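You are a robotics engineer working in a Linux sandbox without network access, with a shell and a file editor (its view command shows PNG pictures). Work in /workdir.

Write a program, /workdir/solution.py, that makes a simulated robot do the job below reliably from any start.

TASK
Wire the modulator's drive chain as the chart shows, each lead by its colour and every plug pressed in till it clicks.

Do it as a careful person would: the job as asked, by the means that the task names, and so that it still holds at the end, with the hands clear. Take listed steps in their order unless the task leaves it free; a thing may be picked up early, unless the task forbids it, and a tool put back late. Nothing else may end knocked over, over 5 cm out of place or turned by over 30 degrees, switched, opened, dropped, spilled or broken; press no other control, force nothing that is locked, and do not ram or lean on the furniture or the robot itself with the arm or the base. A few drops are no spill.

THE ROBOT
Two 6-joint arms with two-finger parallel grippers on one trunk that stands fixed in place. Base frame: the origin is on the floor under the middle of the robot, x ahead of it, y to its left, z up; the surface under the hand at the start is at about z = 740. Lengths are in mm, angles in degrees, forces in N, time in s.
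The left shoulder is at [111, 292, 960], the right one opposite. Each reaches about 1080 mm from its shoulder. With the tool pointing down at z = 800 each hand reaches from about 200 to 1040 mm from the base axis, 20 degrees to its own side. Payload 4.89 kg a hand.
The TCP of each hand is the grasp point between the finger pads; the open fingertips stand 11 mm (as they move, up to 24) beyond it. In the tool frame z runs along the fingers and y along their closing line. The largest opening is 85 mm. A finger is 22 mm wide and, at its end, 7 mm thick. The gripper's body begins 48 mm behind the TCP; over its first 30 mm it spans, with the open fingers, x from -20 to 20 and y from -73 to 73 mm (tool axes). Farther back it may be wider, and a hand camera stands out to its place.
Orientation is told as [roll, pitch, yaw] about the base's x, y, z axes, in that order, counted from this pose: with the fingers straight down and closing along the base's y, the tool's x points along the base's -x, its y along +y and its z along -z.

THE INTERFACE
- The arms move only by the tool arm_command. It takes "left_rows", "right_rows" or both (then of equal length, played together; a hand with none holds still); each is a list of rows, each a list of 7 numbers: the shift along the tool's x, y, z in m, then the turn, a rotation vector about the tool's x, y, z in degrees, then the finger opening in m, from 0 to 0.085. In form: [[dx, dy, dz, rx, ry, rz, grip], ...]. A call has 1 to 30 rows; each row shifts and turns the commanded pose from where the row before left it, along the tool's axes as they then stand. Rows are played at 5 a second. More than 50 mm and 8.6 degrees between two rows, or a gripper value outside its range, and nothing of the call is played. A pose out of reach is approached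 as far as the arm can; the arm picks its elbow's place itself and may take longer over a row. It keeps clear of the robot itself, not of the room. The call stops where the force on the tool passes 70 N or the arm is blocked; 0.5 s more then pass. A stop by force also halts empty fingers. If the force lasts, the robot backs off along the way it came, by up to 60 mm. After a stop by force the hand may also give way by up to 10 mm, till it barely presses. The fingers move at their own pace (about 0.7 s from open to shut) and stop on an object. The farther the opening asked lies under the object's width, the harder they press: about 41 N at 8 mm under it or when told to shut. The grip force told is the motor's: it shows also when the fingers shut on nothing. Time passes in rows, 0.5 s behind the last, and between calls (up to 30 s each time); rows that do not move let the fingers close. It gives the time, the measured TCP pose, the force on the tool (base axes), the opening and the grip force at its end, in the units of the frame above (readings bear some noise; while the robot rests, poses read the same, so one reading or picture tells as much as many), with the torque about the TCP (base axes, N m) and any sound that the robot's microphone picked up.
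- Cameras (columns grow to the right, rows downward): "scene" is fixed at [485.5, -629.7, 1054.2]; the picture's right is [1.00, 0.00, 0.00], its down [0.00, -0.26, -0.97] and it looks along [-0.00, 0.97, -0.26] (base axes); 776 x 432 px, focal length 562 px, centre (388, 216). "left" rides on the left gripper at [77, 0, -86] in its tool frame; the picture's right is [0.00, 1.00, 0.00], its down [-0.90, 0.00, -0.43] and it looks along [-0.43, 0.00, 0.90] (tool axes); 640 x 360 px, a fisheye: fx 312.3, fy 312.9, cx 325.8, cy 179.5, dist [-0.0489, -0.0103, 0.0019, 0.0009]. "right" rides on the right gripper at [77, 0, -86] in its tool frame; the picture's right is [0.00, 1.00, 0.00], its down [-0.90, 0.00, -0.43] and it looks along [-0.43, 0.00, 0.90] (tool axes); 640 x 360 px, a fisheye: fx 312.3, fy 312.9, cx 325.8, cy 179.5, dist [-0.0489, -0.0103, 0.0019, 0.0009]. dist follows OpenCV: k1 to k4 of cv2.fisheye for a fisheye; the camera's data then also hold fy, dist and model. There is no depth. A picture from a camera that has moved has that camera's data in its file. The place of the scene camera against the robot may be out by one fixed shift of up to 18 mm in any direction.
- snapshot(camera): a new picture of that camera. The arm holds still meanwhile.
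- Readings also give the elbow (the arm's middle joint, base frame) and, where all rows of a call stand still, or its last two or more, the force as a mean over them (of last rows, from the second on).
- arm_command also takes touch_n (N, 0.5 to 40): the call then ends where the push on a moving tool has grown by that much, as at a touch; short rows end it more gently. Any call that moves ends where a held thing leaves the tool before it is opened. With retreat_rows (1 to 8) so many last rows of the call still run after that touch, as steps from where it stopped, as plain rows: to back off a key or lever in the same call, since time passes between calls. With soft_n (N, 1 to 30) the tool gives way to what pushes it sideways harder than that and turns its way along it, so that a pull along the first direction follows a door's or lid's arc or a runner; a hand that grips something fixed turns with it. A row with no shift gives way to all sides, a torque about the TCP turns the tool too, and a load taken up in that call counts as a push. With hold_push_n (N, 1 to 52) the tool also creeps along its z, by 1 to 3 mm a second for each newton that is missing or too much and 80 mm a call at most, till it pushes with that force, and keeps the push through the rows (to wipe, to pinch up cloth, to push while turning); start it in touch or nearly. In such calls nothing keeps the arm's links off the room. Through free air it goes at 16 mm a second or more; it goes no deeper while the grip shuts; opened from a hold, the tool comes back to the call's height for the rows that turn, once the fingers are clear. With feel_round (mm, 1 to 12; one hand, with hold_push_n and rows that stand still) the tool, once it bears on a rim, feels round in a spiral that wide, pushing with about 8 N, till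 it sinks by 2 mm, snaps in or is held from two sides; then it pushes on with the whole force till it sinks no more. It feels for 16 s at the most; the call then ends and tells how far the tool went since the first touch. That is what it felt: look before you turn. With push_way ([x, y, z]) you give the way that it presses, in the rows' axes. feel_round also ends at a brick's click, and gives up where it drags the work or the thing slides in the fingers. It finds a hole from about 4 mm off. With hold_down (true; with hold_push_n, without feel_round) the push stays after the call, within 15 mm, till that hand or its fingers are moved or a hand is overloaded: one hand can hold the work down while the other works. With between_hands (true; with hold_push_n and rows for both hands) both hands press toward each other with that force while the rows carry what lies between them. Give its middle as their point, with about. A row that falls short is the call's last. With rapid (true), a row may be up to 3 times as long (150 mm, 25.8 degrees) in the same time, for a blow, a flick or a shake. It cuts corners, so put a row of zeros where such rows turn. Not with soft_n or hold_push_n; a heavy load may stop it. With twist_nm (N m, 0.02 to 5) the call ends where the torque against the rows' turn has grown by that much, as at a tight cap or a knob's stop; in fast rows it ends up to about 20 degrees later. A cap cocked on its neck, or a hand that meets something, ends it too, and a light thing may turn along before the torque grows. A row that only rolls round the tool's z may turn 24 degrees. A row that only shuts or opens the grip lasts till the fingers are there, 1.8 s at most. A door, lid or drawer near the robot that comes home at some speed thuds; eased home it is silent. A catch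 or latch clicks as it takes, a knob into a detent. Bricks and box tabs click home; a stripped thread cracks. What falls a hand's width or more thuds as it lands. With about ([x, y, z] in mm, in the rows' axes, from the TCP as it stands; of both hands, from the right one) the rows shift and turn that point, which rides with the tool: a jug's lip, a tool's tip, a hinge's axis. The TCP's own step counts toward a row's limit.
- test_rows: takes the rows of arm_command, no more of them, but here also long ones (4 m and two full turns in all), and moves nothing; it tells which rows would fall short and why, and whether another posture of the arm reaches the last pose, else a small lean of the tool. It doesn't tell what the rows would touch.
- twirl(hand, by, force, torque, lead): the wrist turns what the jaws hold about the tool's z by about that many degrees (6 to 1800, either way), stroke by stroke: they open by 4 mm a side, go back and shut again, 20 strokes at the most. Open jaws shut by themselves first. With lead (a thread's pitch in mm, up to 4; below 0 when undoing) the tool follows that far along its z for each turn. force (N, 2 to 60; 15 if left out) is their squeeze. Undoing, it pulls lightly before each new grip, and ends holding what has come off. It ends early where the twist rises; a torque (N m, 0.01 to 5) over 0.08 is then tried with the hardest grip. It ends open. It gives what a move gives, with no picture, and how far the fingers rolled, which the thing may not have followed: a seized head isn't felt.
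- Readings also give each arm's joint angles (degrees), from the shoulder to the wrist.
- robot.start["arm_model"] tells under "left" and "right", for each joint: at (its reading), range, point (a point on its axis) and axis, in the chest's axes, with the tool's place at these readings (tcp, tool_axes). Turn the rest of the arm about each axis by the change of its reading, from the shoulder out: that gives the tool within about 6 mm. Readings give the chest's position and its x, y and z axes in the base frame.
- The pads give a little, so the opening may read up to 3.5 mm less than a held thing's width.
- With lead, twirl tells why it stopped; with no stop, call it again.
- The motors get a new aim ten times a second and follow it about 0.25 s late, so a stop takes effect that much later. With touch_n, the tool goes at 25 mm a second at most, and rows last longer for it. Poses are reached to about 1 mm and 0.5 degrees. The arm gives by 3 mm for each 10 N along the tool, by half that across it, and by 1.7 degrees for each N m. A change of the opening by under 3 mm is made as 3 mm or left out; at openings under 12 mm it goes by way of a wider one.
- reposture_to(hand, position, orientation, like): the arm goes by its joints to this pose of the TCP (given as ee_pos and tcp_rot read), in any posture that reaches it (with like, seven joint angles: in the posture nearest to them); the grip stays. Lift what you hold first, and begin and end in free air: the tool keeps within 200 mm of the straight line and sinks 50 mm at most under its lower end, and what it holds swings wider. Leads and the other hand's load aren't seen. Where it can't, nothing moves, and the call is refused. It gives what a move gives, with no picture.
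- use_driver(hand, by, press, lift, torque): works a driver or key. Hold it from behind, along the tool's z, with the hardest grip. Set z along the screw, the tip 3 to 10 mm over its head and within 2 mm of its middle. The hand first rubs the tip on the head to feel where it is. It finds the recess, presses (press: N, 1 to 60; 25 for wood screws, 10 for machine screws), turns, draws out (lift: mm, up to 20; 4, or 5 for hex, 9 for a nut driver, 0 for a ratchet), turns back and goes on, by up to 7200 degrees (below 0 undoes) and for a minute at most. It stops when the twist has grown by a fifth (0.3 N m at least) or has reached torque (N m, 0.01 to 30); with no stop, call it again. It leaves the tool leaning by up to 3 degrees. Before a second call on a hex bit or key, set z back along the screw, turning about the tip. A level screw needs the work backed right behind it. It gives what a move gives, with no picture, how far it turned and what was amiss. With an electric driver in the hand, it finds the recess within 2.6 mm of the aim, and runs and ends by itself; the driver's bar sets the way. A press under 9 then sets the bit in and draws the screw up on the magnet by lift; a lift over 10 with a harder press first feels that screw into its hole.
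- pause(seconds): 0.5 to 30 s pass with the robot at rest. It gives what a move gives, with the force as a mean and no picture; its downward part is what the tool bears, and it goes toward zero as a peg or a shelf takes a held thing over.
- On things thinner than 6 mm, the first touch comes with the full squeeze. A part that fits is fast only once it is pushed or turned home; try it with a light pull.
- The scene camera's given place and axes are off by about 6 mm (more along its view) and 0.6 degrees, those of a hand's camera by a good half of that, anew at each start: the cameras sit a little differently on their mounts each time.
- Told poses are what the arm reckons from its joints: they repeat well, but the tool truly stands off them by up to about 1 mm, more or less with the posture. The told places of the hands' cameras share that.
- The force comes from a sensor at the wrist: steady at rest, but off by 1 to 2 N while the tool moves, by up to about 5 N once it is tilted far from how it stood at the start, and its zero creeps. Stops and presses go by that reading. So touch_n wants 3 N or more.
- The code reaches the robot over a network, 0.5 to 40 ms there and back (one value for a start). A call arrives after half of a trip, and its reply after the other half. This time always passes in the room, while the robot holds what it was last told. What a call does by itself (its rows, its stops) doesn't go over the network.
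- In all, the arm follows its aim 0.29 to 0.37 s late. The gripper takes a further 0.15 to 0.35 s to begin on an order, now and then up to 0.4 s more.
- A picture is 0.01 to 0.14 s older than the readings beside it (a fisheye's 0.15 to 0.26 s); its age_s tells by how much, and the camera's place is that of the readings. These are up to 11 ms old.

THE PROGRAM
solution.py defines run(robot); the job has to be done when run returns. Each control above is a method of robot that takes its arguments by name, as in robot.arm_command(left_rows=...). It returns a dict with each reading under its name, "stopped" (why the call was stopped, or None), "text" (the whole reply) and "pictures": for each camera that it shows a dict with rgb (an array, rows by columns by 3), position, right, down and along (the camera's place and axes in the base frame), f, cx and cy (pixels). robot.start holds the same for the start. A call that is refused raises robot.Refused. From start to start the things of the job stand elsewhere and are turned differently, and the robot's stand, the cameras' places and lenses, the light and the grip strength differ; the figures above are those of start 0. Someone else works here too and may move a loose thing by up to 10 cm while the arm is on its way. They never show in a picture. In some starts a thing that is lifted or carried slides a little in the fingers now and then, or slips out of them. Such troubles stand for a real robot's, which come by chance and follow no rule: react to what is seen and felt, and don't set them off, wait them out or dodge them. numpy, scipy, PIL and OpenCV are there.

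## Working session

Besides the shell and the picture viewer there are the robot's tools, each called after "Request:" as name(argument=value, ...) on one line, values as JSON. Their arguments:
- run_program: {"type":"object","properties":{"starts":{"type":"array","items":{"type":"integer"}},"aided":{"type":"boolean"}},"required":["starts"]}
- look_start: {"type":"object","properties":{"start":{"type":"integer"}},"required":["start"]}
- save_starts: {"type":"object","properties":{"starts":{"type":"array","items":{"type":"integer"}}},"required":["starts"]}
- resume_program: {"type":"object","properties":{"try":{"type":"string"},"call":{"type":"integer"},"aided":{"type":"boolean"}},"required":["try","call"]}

Start 0 reads:
t: 0.0
left_ee_pos: [386.0, 406.5, 991.3]
left_tcp_rot: [0.0, 0.0, 0.0]
left_wrist_force: [0.0, 0.0, 0.0]
left_torque: [0.0, 0.0, 0.0]
left_width: 85.2
left_gripper_force: 0.1
left_joint angles: [-21.9, -24.8, 0.0, 131.4, 106.7, 90.0, -21.9]
left_elbow: [-102.9, 347.0, 1346.1]
right_ee_pos: [627.0, -80.9, 975.4]
right_tcp_rot: [0.0, 0.0, 0.0]
right_wrist_force: [0.0, 0.0, 0.0]
right_torque: [0.0, 0.0, 0.0]
right_width: 85.2
right_gripper_force: 0.2
right_joint angles: [19.2, 24.5, 0.0, 84.7, 109.2, 90.0, 19.2]
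right_elbow: [224.0, -355.0, 1347.0]
chest position: [-0.0, -0.0, 960.0]
chest axes: [[1.0, 0.0, 0.0], [0.0, 1.0, 0.0], [0.0, 0.0, 1.0]]
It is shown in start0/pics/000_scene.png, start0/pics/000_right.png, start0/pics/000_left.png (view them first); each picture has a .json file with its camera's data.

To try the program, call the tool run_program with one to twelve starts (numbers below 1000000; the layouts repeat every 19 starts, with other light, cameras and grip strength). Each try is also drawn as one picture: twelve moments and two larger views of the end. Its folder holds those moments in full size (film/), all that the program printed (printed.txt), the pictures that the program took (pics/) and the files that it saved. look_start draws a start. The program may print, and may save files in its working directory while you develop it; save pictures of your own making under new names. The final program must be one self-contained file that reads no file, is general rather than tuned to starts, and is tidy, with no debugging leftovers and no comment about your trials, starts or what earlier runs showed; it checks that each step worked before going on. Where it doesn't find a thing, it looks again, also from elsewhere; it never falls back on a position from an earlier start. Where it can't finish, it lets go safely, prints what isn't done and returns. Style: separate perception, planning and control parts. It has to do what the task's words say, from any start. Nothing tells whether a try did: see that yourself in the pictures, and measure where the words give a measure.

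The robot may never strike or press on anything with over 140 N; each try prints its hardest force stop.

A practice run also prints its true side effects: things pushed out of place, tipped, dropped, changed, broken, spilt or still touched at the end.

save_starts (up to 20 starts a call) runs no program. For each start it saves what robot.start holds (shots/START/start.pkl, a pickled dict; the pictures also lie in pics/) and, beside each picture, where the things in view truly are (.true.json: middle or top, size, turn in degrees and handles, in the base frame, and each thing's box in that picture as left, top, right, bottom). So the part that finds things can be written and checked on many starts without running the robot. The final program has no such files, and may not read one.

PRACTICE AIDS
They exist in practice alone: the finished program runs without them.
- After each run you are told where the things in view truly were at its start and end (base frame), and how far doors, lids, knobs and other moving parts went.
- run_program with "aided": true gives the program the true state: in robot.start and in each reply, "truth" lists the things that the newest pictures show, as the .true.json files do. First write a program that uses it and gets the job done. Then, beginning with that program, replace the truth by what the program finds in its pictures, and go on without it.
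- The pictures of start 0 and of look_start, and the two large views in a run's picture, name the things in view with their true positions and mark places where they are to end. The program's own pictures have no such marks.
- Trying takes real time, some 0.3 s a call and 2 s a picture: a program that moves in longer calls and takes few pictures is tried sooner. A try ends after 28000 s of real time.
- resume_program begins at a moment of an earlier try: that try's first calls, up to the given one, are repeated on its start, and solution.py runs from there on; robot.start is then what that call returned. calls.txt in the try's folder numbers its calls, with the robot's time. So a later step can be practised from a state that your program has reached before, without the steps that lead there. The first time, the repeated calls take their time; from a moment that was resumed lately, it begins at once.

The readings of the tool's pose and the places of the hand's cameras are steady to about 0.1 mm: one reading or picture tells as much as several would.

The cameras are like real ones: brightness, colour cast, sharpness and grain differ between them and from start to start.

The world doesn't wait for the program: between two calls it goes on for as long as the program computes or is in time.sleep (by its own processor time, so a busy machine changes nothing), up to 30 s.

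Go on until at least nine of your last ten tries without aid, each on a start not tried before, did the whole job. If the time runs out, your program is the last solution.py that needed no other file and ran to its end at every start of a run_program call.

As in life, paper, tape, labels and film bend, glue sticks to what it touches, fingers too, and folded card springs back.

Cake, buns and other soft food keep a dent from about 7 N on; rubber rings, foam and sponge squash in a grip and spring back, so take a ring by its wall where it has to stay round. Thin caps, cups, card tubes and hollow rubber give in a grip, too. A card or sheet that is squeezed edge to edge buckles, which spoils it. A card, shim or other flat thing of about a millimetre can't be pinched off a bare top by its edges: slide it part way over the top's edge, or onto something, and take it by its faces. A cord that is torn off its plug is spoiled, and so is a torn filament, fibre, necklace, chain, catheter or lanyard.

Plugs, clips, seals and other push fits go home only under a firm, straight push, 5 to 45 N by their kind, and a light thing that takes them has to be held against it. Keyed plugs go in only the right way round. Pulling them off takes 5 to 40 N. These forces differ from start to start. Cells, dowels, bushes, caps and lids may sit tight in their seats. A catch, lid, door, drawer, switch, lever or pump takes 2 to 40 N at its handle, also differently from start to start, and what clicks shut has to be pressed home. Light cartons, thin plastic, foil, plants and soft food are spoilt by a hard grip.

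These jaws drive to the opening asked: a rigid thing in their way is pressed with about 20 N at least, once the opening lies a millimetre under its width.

```bash
cd /workdir; ls -laR . | head -50; cat start0/pics/*.json; python3 -c "import numpy, scipy, cv2, PIL; print(numpy.__version__, scipy.__version__, cv2.__version__, PIL.__version__)"; nproc; free -g; pip list 2>/dev/null
```

```text
.:
total 16
drwxr-xr-x  4 agent agent 4096 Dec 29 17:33 .
drwxr-xr-x 22 root  root  4096 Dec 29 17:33 ..
drwxr-xr-x  2 agent agent 4096 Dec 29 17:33 pics
drwxr-xr-x  3 agent agent 4096 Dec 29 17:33 start0

./pics:
total 8
drwxr-xr-x 2 agent agent 4096 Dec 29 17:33 .
drwxr-xr-x 4 agent agent 4096 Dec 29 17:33 ..

./start0:
total 12
drwxr-xr-x 3 agent agent 4096 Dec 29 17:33 .
drwxr-xr-x 4 agent agent 4096 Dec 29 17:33 ..
drwxr-xr-x 2 agent agent 4096 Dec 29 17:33 pics

./start0/pics:
total 1196
drwxr-xr-x 2 agent agent   4096 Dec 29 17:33 .
drwxr-xr-x 3 agent agent   4096 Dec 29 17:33 ..
-rw-r--r-- 1 agent agent    270 Jan  1  1970 000_left.json
-rw-r--r-- 1 agent agent 298348 Jan  1  1970 000_left.png
-rw-r--r-- 1 agent agent    271 Jan  1  1970 000_right.json
-rw-r--r-- 1 agent agent 365683 Jan  1  1970 000_right.png
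-rw-r--r-- 1 agent agent    192 Jan  1  1970 000_scene.json
-rw-r--r-- 1 agent agent 533660 Jan  1  1970 000_scene.png
{"position": [310.1, 406.6, 1078.5], "right": [0.0014, 1.0, 0.0001], "down": [0.9027, -0.0014, 0.4303], "along": [0.4303, -0.0004, -0.9027], "f": 312.3, "cx": 325.8, "cy": 179.5, "fy": 312.9, "dist": [-0.0489, -0.0103, 0.0019, 0.0009], "model": "fisheye", "age_s": 0.18}{"position": [549.9, -81.3, 1062.3], "right": [0.0016, 1.0, 0.0004], "down": [0.9026, -0.0015, 0.4305], "along": [0.4305, -0.0003, -0.9026], "f": 312.3, "cx": 325.8, "cy": 179.5, "fy": 312.9, "dist": [-0.0489, -0.0103, 0.0019, 0.0009], "model": "fisheye", "age_s": 0.196}{"position": [485.5, -629.7, 1054.2], "right": [1.0, 0.0021, 0.0], "down": [0.0005, -0.2566, -0.9665], "along": [-0.002, 0.9665, -0.2566], "f": 561.6, "cx": 388.0, "cy": 216.0, "age_s": 0.037}2.3.5 1.16.1 4.12.0 12.3.0
2
               total        used        free      shared  buff/cache   available
Mem:               3           0           3           0           0           3
Swap:              0           0           0
```

View /workdir/start0/pics/000_scene.png

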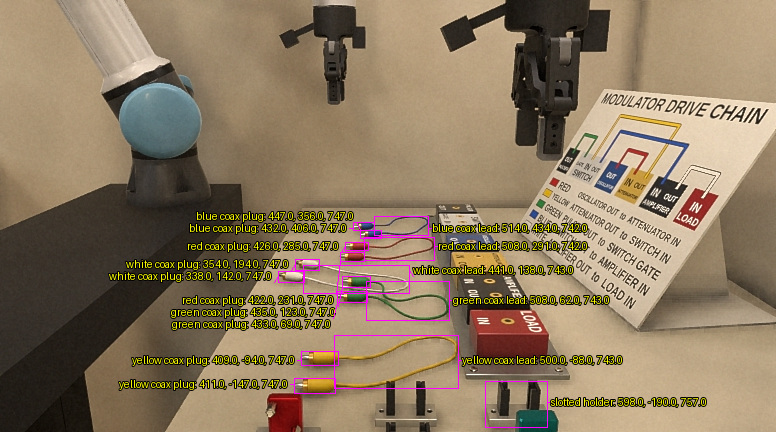

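View /workdir/start0/pics/000_right.png

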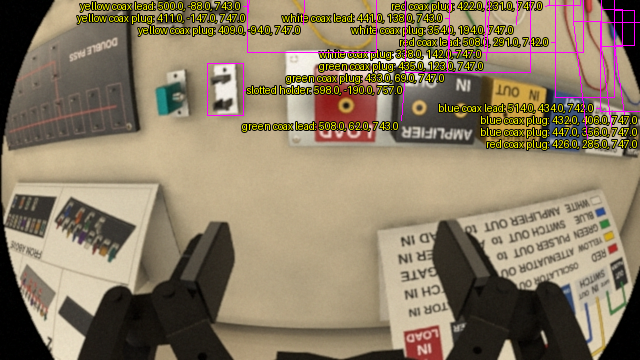

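View /workdir/start0/pics/000_left.png

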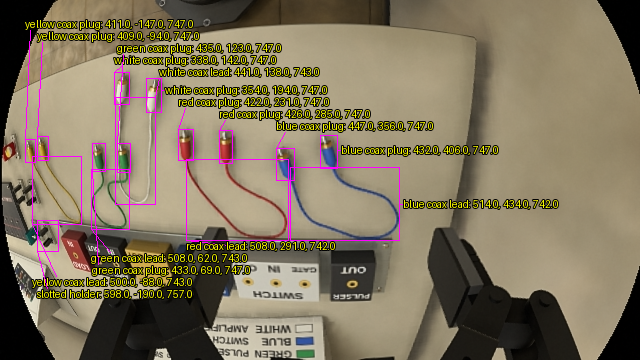

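Request:
save_starts(starts=[0,1,2,3,4,5,6,7,8,9,10,11,12,13,14,15,16,17,18])

```text
shots/0: start.pkl, pics/000_scene.true.json, pics/000_right.true.json, pics/000_left.true.json
shots/1: start.pkl, pics/000_scene.true.json, pics/000_right.true.json, pics/000_left.true.json
shots/2: start.pkl, pics/000_scene.true.json, pics/000_right.true.json, pics/000_left.true.json
shots/3: start.pkl, pics/000_scene.true.json, pics/000_right.true.json, pics/000_left.true.json
shots/4: start.pkl, pics/000_scene.true.json, pics/000_right.true.json, pics/000_left.true.json
shots/5: start.pkl, pics/000_scene.true.json, pics/000_right.true.json, pics/000_left.true.json
shots/6: start.pkl, pics/000_scene.true.json, pics/000_right.true.json, pics/000_left.true.json
shots/7: start.pkl, pics/000_scene.true.json, pics/000_right.true.json, pics/000_left.true.json
shots/8: start.pkl, pics/000_scene.true.json, pics/000_right.true.json, pics/000_left.true.json
shots/9: start.pkl, pics/000_scene.true.json, pics/000_right.true.json, pics/000_left.true.json
shots/10: start.pkl, pics/000_scene.true.json, pics/000_right.true.json, pics/000_left.true.json
shots/11: start.pkl, pics/000_scene.true.json, pics/000_right.true.json, pics/000_left.true.json
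shots/12: start.pkl, pics/000_scene.true.json, pics/000_right.true.json, pics/000_left.true.json
shots/13: start.pkl, pics/000_scene.true.json, pics/000_right.true.json, pics/000_left.true.json
shots/14: start.pkl, pics/000_scene.true.json, pics/000_right.true.json, pics/000_left.true.json
shots/15: start.pkl, pics/000_scene.true.json, pics/000_right.true.json, pics/000_left.true.json
shots/16: start.pkl, pics/000_scene.true.json, pics/000_right.true.json, pics/000_left.true.json
shots/17: start.pkl, pics/000_scene.true.json, pics/000_right.true.json, pics/000_left.true.json
shots/18: start.pkl, pics/000_scene.true.json, pics/000_right.true.json, pics/000_left.true.json
```

Request:
look_start(start=1)

```text
t: 0.0
left_ee_pos: [502.0, 407.9, 994.5]
left_tcp_rot: [0.0, -0.1, 0.0]
left_wrist_force: [0.0, 0.0, 0.0]
left_torque: [0.0, 0.0, 0.0]
left_width: 85.3
left_gripper_force: 0.0
left_joint angles: [-16.1, -5.7, 0.0, 117.6, 112.0, 89.9, -16.0]
left_elbow: [20.8, 402.2, 1382.8]
right_ee_pos: [616.3, -83.2, 1033.5]
right_tcp_rot: [0.0, 0.0, 0.0]
right_wrist_force: [0.0, 0.0, 0.0]
right_torque: [0.0, 0.0, 0.0]
right_width: 85.3
right_gripper_force: 0.0
right_joint angles: [19.3, 21.1, 0.0, 80.9, 101.9, 90.0, 19.3]
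right_elbow: [202.1, -363.1, 1356.9]
chest position: [0.2, -0.1, 960.1]
chest axes: [[1.0, 0.0, 0.0], [0.0, 1.0, 0.0], [0.0, 0.0, 1.0]]
pictures: runs/002_start1/pics/000_scene.png, runs/002_start1/pics/000_right.png, runs/002_start1/pics/000_left.png
```

```bash
cd /workdir; ls shots/0/pics; cat shots/0/pics/000_scene.true.json; echo; cat shots/0/pics/000_right.true.json; echo;  python3 -c "
import pickle
s=pickle.load(open('shots/0/start.pkl','rb'))
for k,v in s.items():
    if k=='pictures':
        for c,p in v.items(): print(c,{a:(b if a!='rgb' else b.shape) for a,b in p.items()})
    else: print(k,repr(v))
"
```

```text
000_left.json
000_left.png
000_left.true.json
000_right.json
000_right.png
000_right.true.json
000_scene.json
000_scene.png
000_scene.true.json
{"time_s": 0.0, "things": [{"name": "blue coax lead", "centre": [514.0, 434.0, 742.0], "corners": [[450.0, 411.0, 747.0], [465.0, 361.0, 747.0], [558.0, 477.0, 742.0], [527.0, 498.0, 742.0]], "top_z": 747.0, "box": [374, 216, 428, 235]}, {"name": "blue coax plug", "centre": [432.0, 406.0, 747.0], "size": [14.0, 14.0, 40.0], "yaw": -74.0, "tilt": 90, "foot_top_z": [740.0, 754.0], "box": [353, 222, 374, 230]}, {"name": "blue coax plug", "centre": [447.0, 356.0, 747.0], "size": [14.0, 14.0, 40.0], "yaw": -74.0, "tilt": 90, "foot_top_z": [739.0, 755.0], "box": [360, 230, 381, 238]}, {"name": "red coax lead", "centre": [508.0, 291.0, 742.0], "corners": [[445.0, 283.0, 747.0], [440.0, 229.0, 747.0], [558.0, 303.0, 742.0], [536.0, 351.0, 742.0]], "top_z": 747.0, "box": [364, 237, 434, 260]}, {"name": "red coax plug", "centre": [426.0, 285.0, 747.0], "size": [14.0, 14.0, 40.0], "yaw": -95.0, "tilt": 90, "foot_top_z": [740.0, 754.0], "box": [345, 242, 368, 250]}, {"name": "red coax plug", "centre": [422.0, 231.0, 747.0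], "size": [14.0, 14.0, 40.0], "yaw": -95.0, "tilt": 90, "foot_top_z": [740.0, 754.0], "box": [340, 252, 364, 261]}, {"name": "white coax lead", "centre": [441.0, 138.0, 743.0], "corners": [[356.0, 137.0, 747.0], [491.0, 101.0, 742.0], [507.0, 136.0, 742.0], [372.0, 188.0, 747.0]], "top_z": 747.0, "box": [303, 265, 409, 293]}, {"name": "white coax plug", "centre": [354.0, 194.0, 747.0], "size": [14.0, 14.0, 40.0], "yaw": -107.0, "tilt": 90, "foot_top_z": [740.0, 754.0], "box": [295, 259, 319, 270]}, {"name": "white coax plug", "centre": [338.0, 142.0, 747.0], "size": [14.0, 14.0, 40.0], "yaw": -107.0, "tilt": 90, "foot_top_z": [740.0, 754.0], "box": [278, 271, 304, 282]}, {"name": "green coax lead", "centre": [508.0, 62.0, 743.0], "corners": [[451.0, 68.0, 747.0], [538.0, 15.0, 742.0], [556.0, 74.0, 742.0], [453.0, 122.0, 747.0]], "top_z": 747.0, "box": [366, 281, 449, 320]}, {"name": "green coax plug", "centre": [435.0, 123.0, 747.0], "size": [14.0, 14.0, 40.0], "yaw": -92.0, "tilt": 90, "foot_top_z": [740.0, 754.0], "box": [342, 276, 370, 287]}, {"name": "green coax plug", "centre": [433.0, 69.0, 747.0], "size": [14.0, 14.0, 40.0], "yaw": -92.0, "tilt": 90, "foot_top_z": [740.0, 754.0], "box": [337, 291, 367, 302]}, {"name": "yellow coax lead", "centre": [500.0, -88.0, 743.0], "corners": [[428.0, -93.0, 747.0], [429.0, -147.0, 747.0], [558.0, -66.0, 742.0], [544.0, -36.0, 742.0]], "top_z": 747.0, "box": [334, 335, 458, 388]}, {"name": "yellow coax plug", "centre": [409.0, -94.0, 747.0], "size": [14.0, 14.0, 40.0], "yaw": -88.0, "tilt": 90, "foot_top_z": [740.0, 754.0], "box": [301, 351, 338, 365]}, {"name": "yellow coax plug", "centre": [411.0, -147.0, 747.0], "size": [14.0, 14.0, 40.0], "yaw": -88.0, "tilt": 90, "foot_top_z": [739.0, 755.0], "box": [294, 378, 335, 393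]}, {"name": "slotted holder", "centre": [598.0, -190.0, 757.0], "size": [24.0, 54.0, 34.0], "yaw": -90.0, "tilt": 0, "foot_top_z": [740.0, 774.0], "box": [485, 381, 547, 427]}]}
{"time_s": 0.0, "things": [{"name": "blue coax lead", "centre": [514.0, 434.0, 742.0], "corners": [[450.0, 411.0, 747.0], [465.0, 361.0, 747.0], [558.0, 477.0, 742.0], [527.0, 498.0, 742.0]], "top_z": 747.0, "box": [600, 22, 648, 111]}, {"name": "blue coax plug", "centre": [432.0, 406.0, 747.0], "size": [14.0, 14.0, 40.0], "yaw": -74.0, "tilt": 90, "foot_top_z": [740.0, 754.0], "box": [614, 10, 634, 45]}, {"name": "blue coax plug", "centre": [447.0, 356.0, 747.0], "size": [14.0, 14.0, 40.0], "yaw": -74.0, "tilt": 90, "foot_top_z": [739.0, 755.0], "box": [601, 9, 622, 46]}, {"name": "red coax lead", "centre": [508.0, 291.0, 742.0], "corners": [[445.0, 283.0, 747.0], [440.0, 229.0, 747.0], [558.0, 303.0, 742.0], [536.0, 351.0, 742.0]], "top_z": 747.0, "box": [555, -8, 614, 97]}, {"name": "red coax plug", "centre": [426.0, 285.0, 747.0], "size": [14.0, 14.0, 40.0], "yaw": -95.0, "tilt": 90, "foot_top_z": [740.0, 754.0], "box": [573, -20, 601, 21]}, {"name": "red coax plug", "centre": [422.0, 231.0, 747.0], "size": [14.0, 14.0, 40.0], "yaw": -95.0, "tilt": 90, "foot_top_z": [740.0, 754.0], "box": [549, -36, 580, 5]}, {"name": "white coax lead", "centre": [441.0, 138.0, 743.0], "corners": [[356.0, 137.0, 747.0], [491.0, 101.0, 742.0], [507.0, 136.0, 742.0], [372.0, 188.0, 747.0]], "top_z": 747.0, "box": [449, -100, 583, 52]}, {"name": "white coax plug", "centre": [354.0, 194.0, 747.0], "size": [14.0, 14.0, 40.0], "yaw": -107.0, "tilt": 90, "foot_top_z": [740.0, 754.0], "box": [520, -85, 560, -44]}, {"name": "white coax plug", "centre": [338.0, 142.0, 747.0], "size": [14.0, 14.0, 40.0], "yaw": -107.0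, "tilt": 90, "foot_top_z": [740.0, 754.0], "box": [488, -107, 529, -69]}, {"name": "green coax lead", "centre": [508.0, 62.0, 743.0], "corners": [[451.0, 68.0, 747.0], [538.0, 15.0, 742.0], [556.0, 74.0, 742.0], [453.0, 122.0, 747.0]], "top_z": 747.0, "box": [405, -43, 530, 72]}, {"name": "green coax plug", "centre": [435.0, 123.0, 747.0], "size": [14.0, 14.0, 40.0], "yaw": -92.0, "tilt": 90, "foot_top_z": [740.0, 754.0], "box": [490, -51, 520, -12]}, {"name": "green coax plug", "centre": [433.0, 69.0, 747.0], "size": [14.0, 14.0, 40.0], "yaw": -92.0, "tilt": 90, "foot_top_z": [740.0, 754.0], "box": [451, -64, 481, -26]}, {"name": "yellow coax lead", "centre": [500.0, -88.0, 743.0], "corners": [[428.0, -93.0, 747.0], [429.0, -147.0, 747.0], [558.0, -66.0, 742.0], [544.0, -36.0, 742.0]], "top_z": 747.0, "box": [247, -65, 376, 52]}, {"name": "yellow coax plug", "centre": [409.0, -94.0, 747.0], "size": [14.0, 14.0, 40.0], "yaw": -88.0, "tilt": 90, "foot_top_z": [740.0, 754.0], "box": [307, -95, 323, -65]}, {"name": "yellow coax plug", "centre": [411.0, -147.0, 747.0], "size": [14.0, 14.0, 40.0], "yaw": -88.0, "tilt": 90, "foot_top_z": [739.0, 755.0], "box": [252, -91, 276, -59]}, {"name": "slotted holder", "centre": [598.0, -190.0, 757.0], "size": [24.0, 54.0, 34.0], "yaw": -90.0, "tilt": 0, "foot_top_z": [740.0, 774.0], "box": [207, 63, 243, 115]}]}
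stopped None
text 't: 0.0\nleft_ee_pos: [386.0, 406.5, 991.3]\nleft_tcp_rot: [0.0, 0.0, 0.0]\nleft_wrist_force: [0.0, 0.0, 0.0]\nleft_torque: [0.0, 0.0, 0.0]\nleft_width: 85.2\nleft_gripper_force: 0.1\nleft_joint angles: [-21.9, -24.8, 0.0, 131.4, 106.7, 90.0, -21.9]\nleft_elbow: [-102.9, 347.0, 1346.1]\nright_ee_pos: [627.0, -80.9, 975.4]\nright_tcp_rot: [0.0, 0.0, 0.0]\nright_wrist_force: [0.0, 0.0, 0.0]\nright_torque: [0.0, 0.0, 0.0]\nright_width: 85.2\nright_gripper_force: 0.2\nright_joint angles: [19.2, 24.5, 0.0, 84.7, 109.2, 90.0, 19.2]\nright_elbow: [224.0, -355.0, 1347.0]\nchest position: [-0.0, -0.0, 960.0]\nchest axes: [[1.0, 0.0, 0.0], [0.0, 1.0, 0.0], [0.0, 0.0, 1.0]]'
t 0.0
left_ee_pos [386.0, 406.5, 991.3]
left_tcp_rot [0.0, 0.0, 0.0]
left_wrist_force [0.0, 0.0, 0.0]
left_torque [0.0, 0.0, 0.0]
left_width 85.2
left_gripper_force 0.1
left_joint angles [-21.9, -24.8, 0.0, 131.4, 106.7, 90.0, -21.9]
left_elbow [-102.9, 347.0, 1346.1]
right_ee_pos [627.0, -80.9, 975.4]
right_tcp_rot [0.0, 0.0, 0.0]
right_wrist_force [0.0, 0.0, 0.0]
right_torque [0.0, 0.0, 0.0]
right_width 85.2
right_gripper_force 0.2
right_joint angles [19.2, 24.5, 0.0, 84.7, 109.2, 90.0, 19.2]
right_elbow [224.0, -355.0, 1347.0]
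chest position [-0.0, -0.0, 960.0]
chest axes [[1.0, 0.0, 0.0], [0.0, 1.0, 0.0], [0.0, 0.0, 1.0]]
scene {'position': array([ 485.5, -629.7, 1054.2]), 'right': array([1.    , 0.0021, 0.    ]), 'down': array([ 5.000e-04, -2.566e-01, -9.665e-01]), 'along': array([-0.002 ,  0.9665, -0.2566]), 'f': 561.6, 'cx': 388.0, 'cy': 216.0, 'age_s': 0.037, 'rgb': (432, 776, 3)}
right {'position': array([ 549.9,  -81.3, 1062.3]), 'right': array([1.6e-03, 1.0e+00, 4.0e-04]), 'down': array([ 0.9026, -0.0015,  0.4305]), 'along': array([ 4.305e-01, -3.000e-04, -9.026e-01]), 'f': 312.3, 'cx': 325.8, 'cy': 179.5, 'fy': 312.9, 'dist': array([-0.0489, -0.0103,  0.0019,  0.0009]), 'model': 'fisheye', 'age_s': 0.196, 'rgb': (360, 640, 3)}
left {'position': array([ 310.1,  406.6, 1078.5]), 'right': array([1.4e-03, 1.0e+00, 1.0e-04]), 'down': array([ 0.9027, -0.0014,  0.4303]), 'along': array([ 4.303e-01, -4.000e-04, -9.027e-01]), 'f': 312.3, 'cx': 325.8, 'cy': 179.5, 'fy': 312.9, 'dist': array([-0.0489, -0.0103,  0.0019,  0.0009]), 'model': 'fisheye', 'age_s': 0.18, 'rgb': (360, 640, 3)}
arm_model {'left': {'at': [-21.88, -24.75, 0.0, 131.44, 106.69, 90.01, -21.88], 'range': [[-170.0, 170.0], [-95.0, 112.0], [0.0, 0.0], [2.0, 164.0], [-66.0, 273.0], [-170.0, 170.0], [-175.0, 175.0]], 'point': [[60.0, 420.0, 0.0], [111.4, 291.9, 0.0], [111.4, 291.9, 0.0], [-102.5, 347.2, 386.0], [245.9, 487.1, 273.4], [293.3, 369.3, 273.4], [386.1, 406.6, 173.4]], 'axis': [[0.0, 0.0, -1.0], [-0.3727, 0.928, 0.0], [0.0, 0.0, 0.0], [-0.3727, 0.928, 0.0], [0.3727, -0.928, 0.0], [0.928, 0.3727, 0.0], [0.0, -0.0001, 1.0]], 'slides': [False, False, False, False, False, False, False], 'tcp': [386.0, 406.6, 31.3], 'tool_axes': [[-1.0, -0.0001, 0.0], [-0.0001, 1.0, 0.0001], [0.0, 0.0001, -1.0]]}, 'right': {'at': [19.15, 24.55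, 0.0, 84.67, 109.23, 90.0, 19.15], 'range': [[-170.0, 170.0], [-95.0, 112.0], [0.0, 0.0], [2.0, 164.0], [-66.0, 273.0], [-170.0, 170.0], [-175.0, 175.0]], 'point': [[60.0, -420.0, 0.0], [14.7, -289.6, 0.0], [14.7, -289.6, 0.0], [224.5, -355.5, 386.6], [574.1, -234.0, 257.5], [532.5, -114.0, 257.5], [627.0, -81.2, 157.6]], 'axis': [[0.0, 0.0, 1.0], [-0.3281, 0.9446, 0.0], [0.0, 0.0, 0.0], [-0.3281, 0.9446, 0.0], [0.3281, -0.9446, 0.0], [-0.9446, -0.3281, -0.0002], [0.0002, 0.0001, -1.0]], 'slides': [False, False, False, False, False, False, False], 'tcp': [627.0, -81.2, 15.5], 'tool_axes': [[-1.0, 0.0, -0.0002], [0.0, 1.0, 0.0001], [0.0002, 0.0001, -1.0]]}}
```

```bash
cd /workdir; mkdir -p tmp; python3 -c "
import cv2,numpy as np
for part,rng in enumerate([range(0,6),range(6,12),range(12,19)]):
    ims=[cv2.imread(f'shots/{i}/pics/000_scene.png') for i in rng]
    for im,i in zip(ims,rng): cv2.putText(im,str(i),(10,30),0,1,(0,0,255),2)
    if len(ims)%2: ims.append(np.zeros_like(ims[0]))
    cv2.imwrite(f'tmp/scenes{part}.png',np.vstack([np.hstack(ims[i:i+2]) for i in range(0,len(ims),2)]))
"
```

```text
(no output)
```

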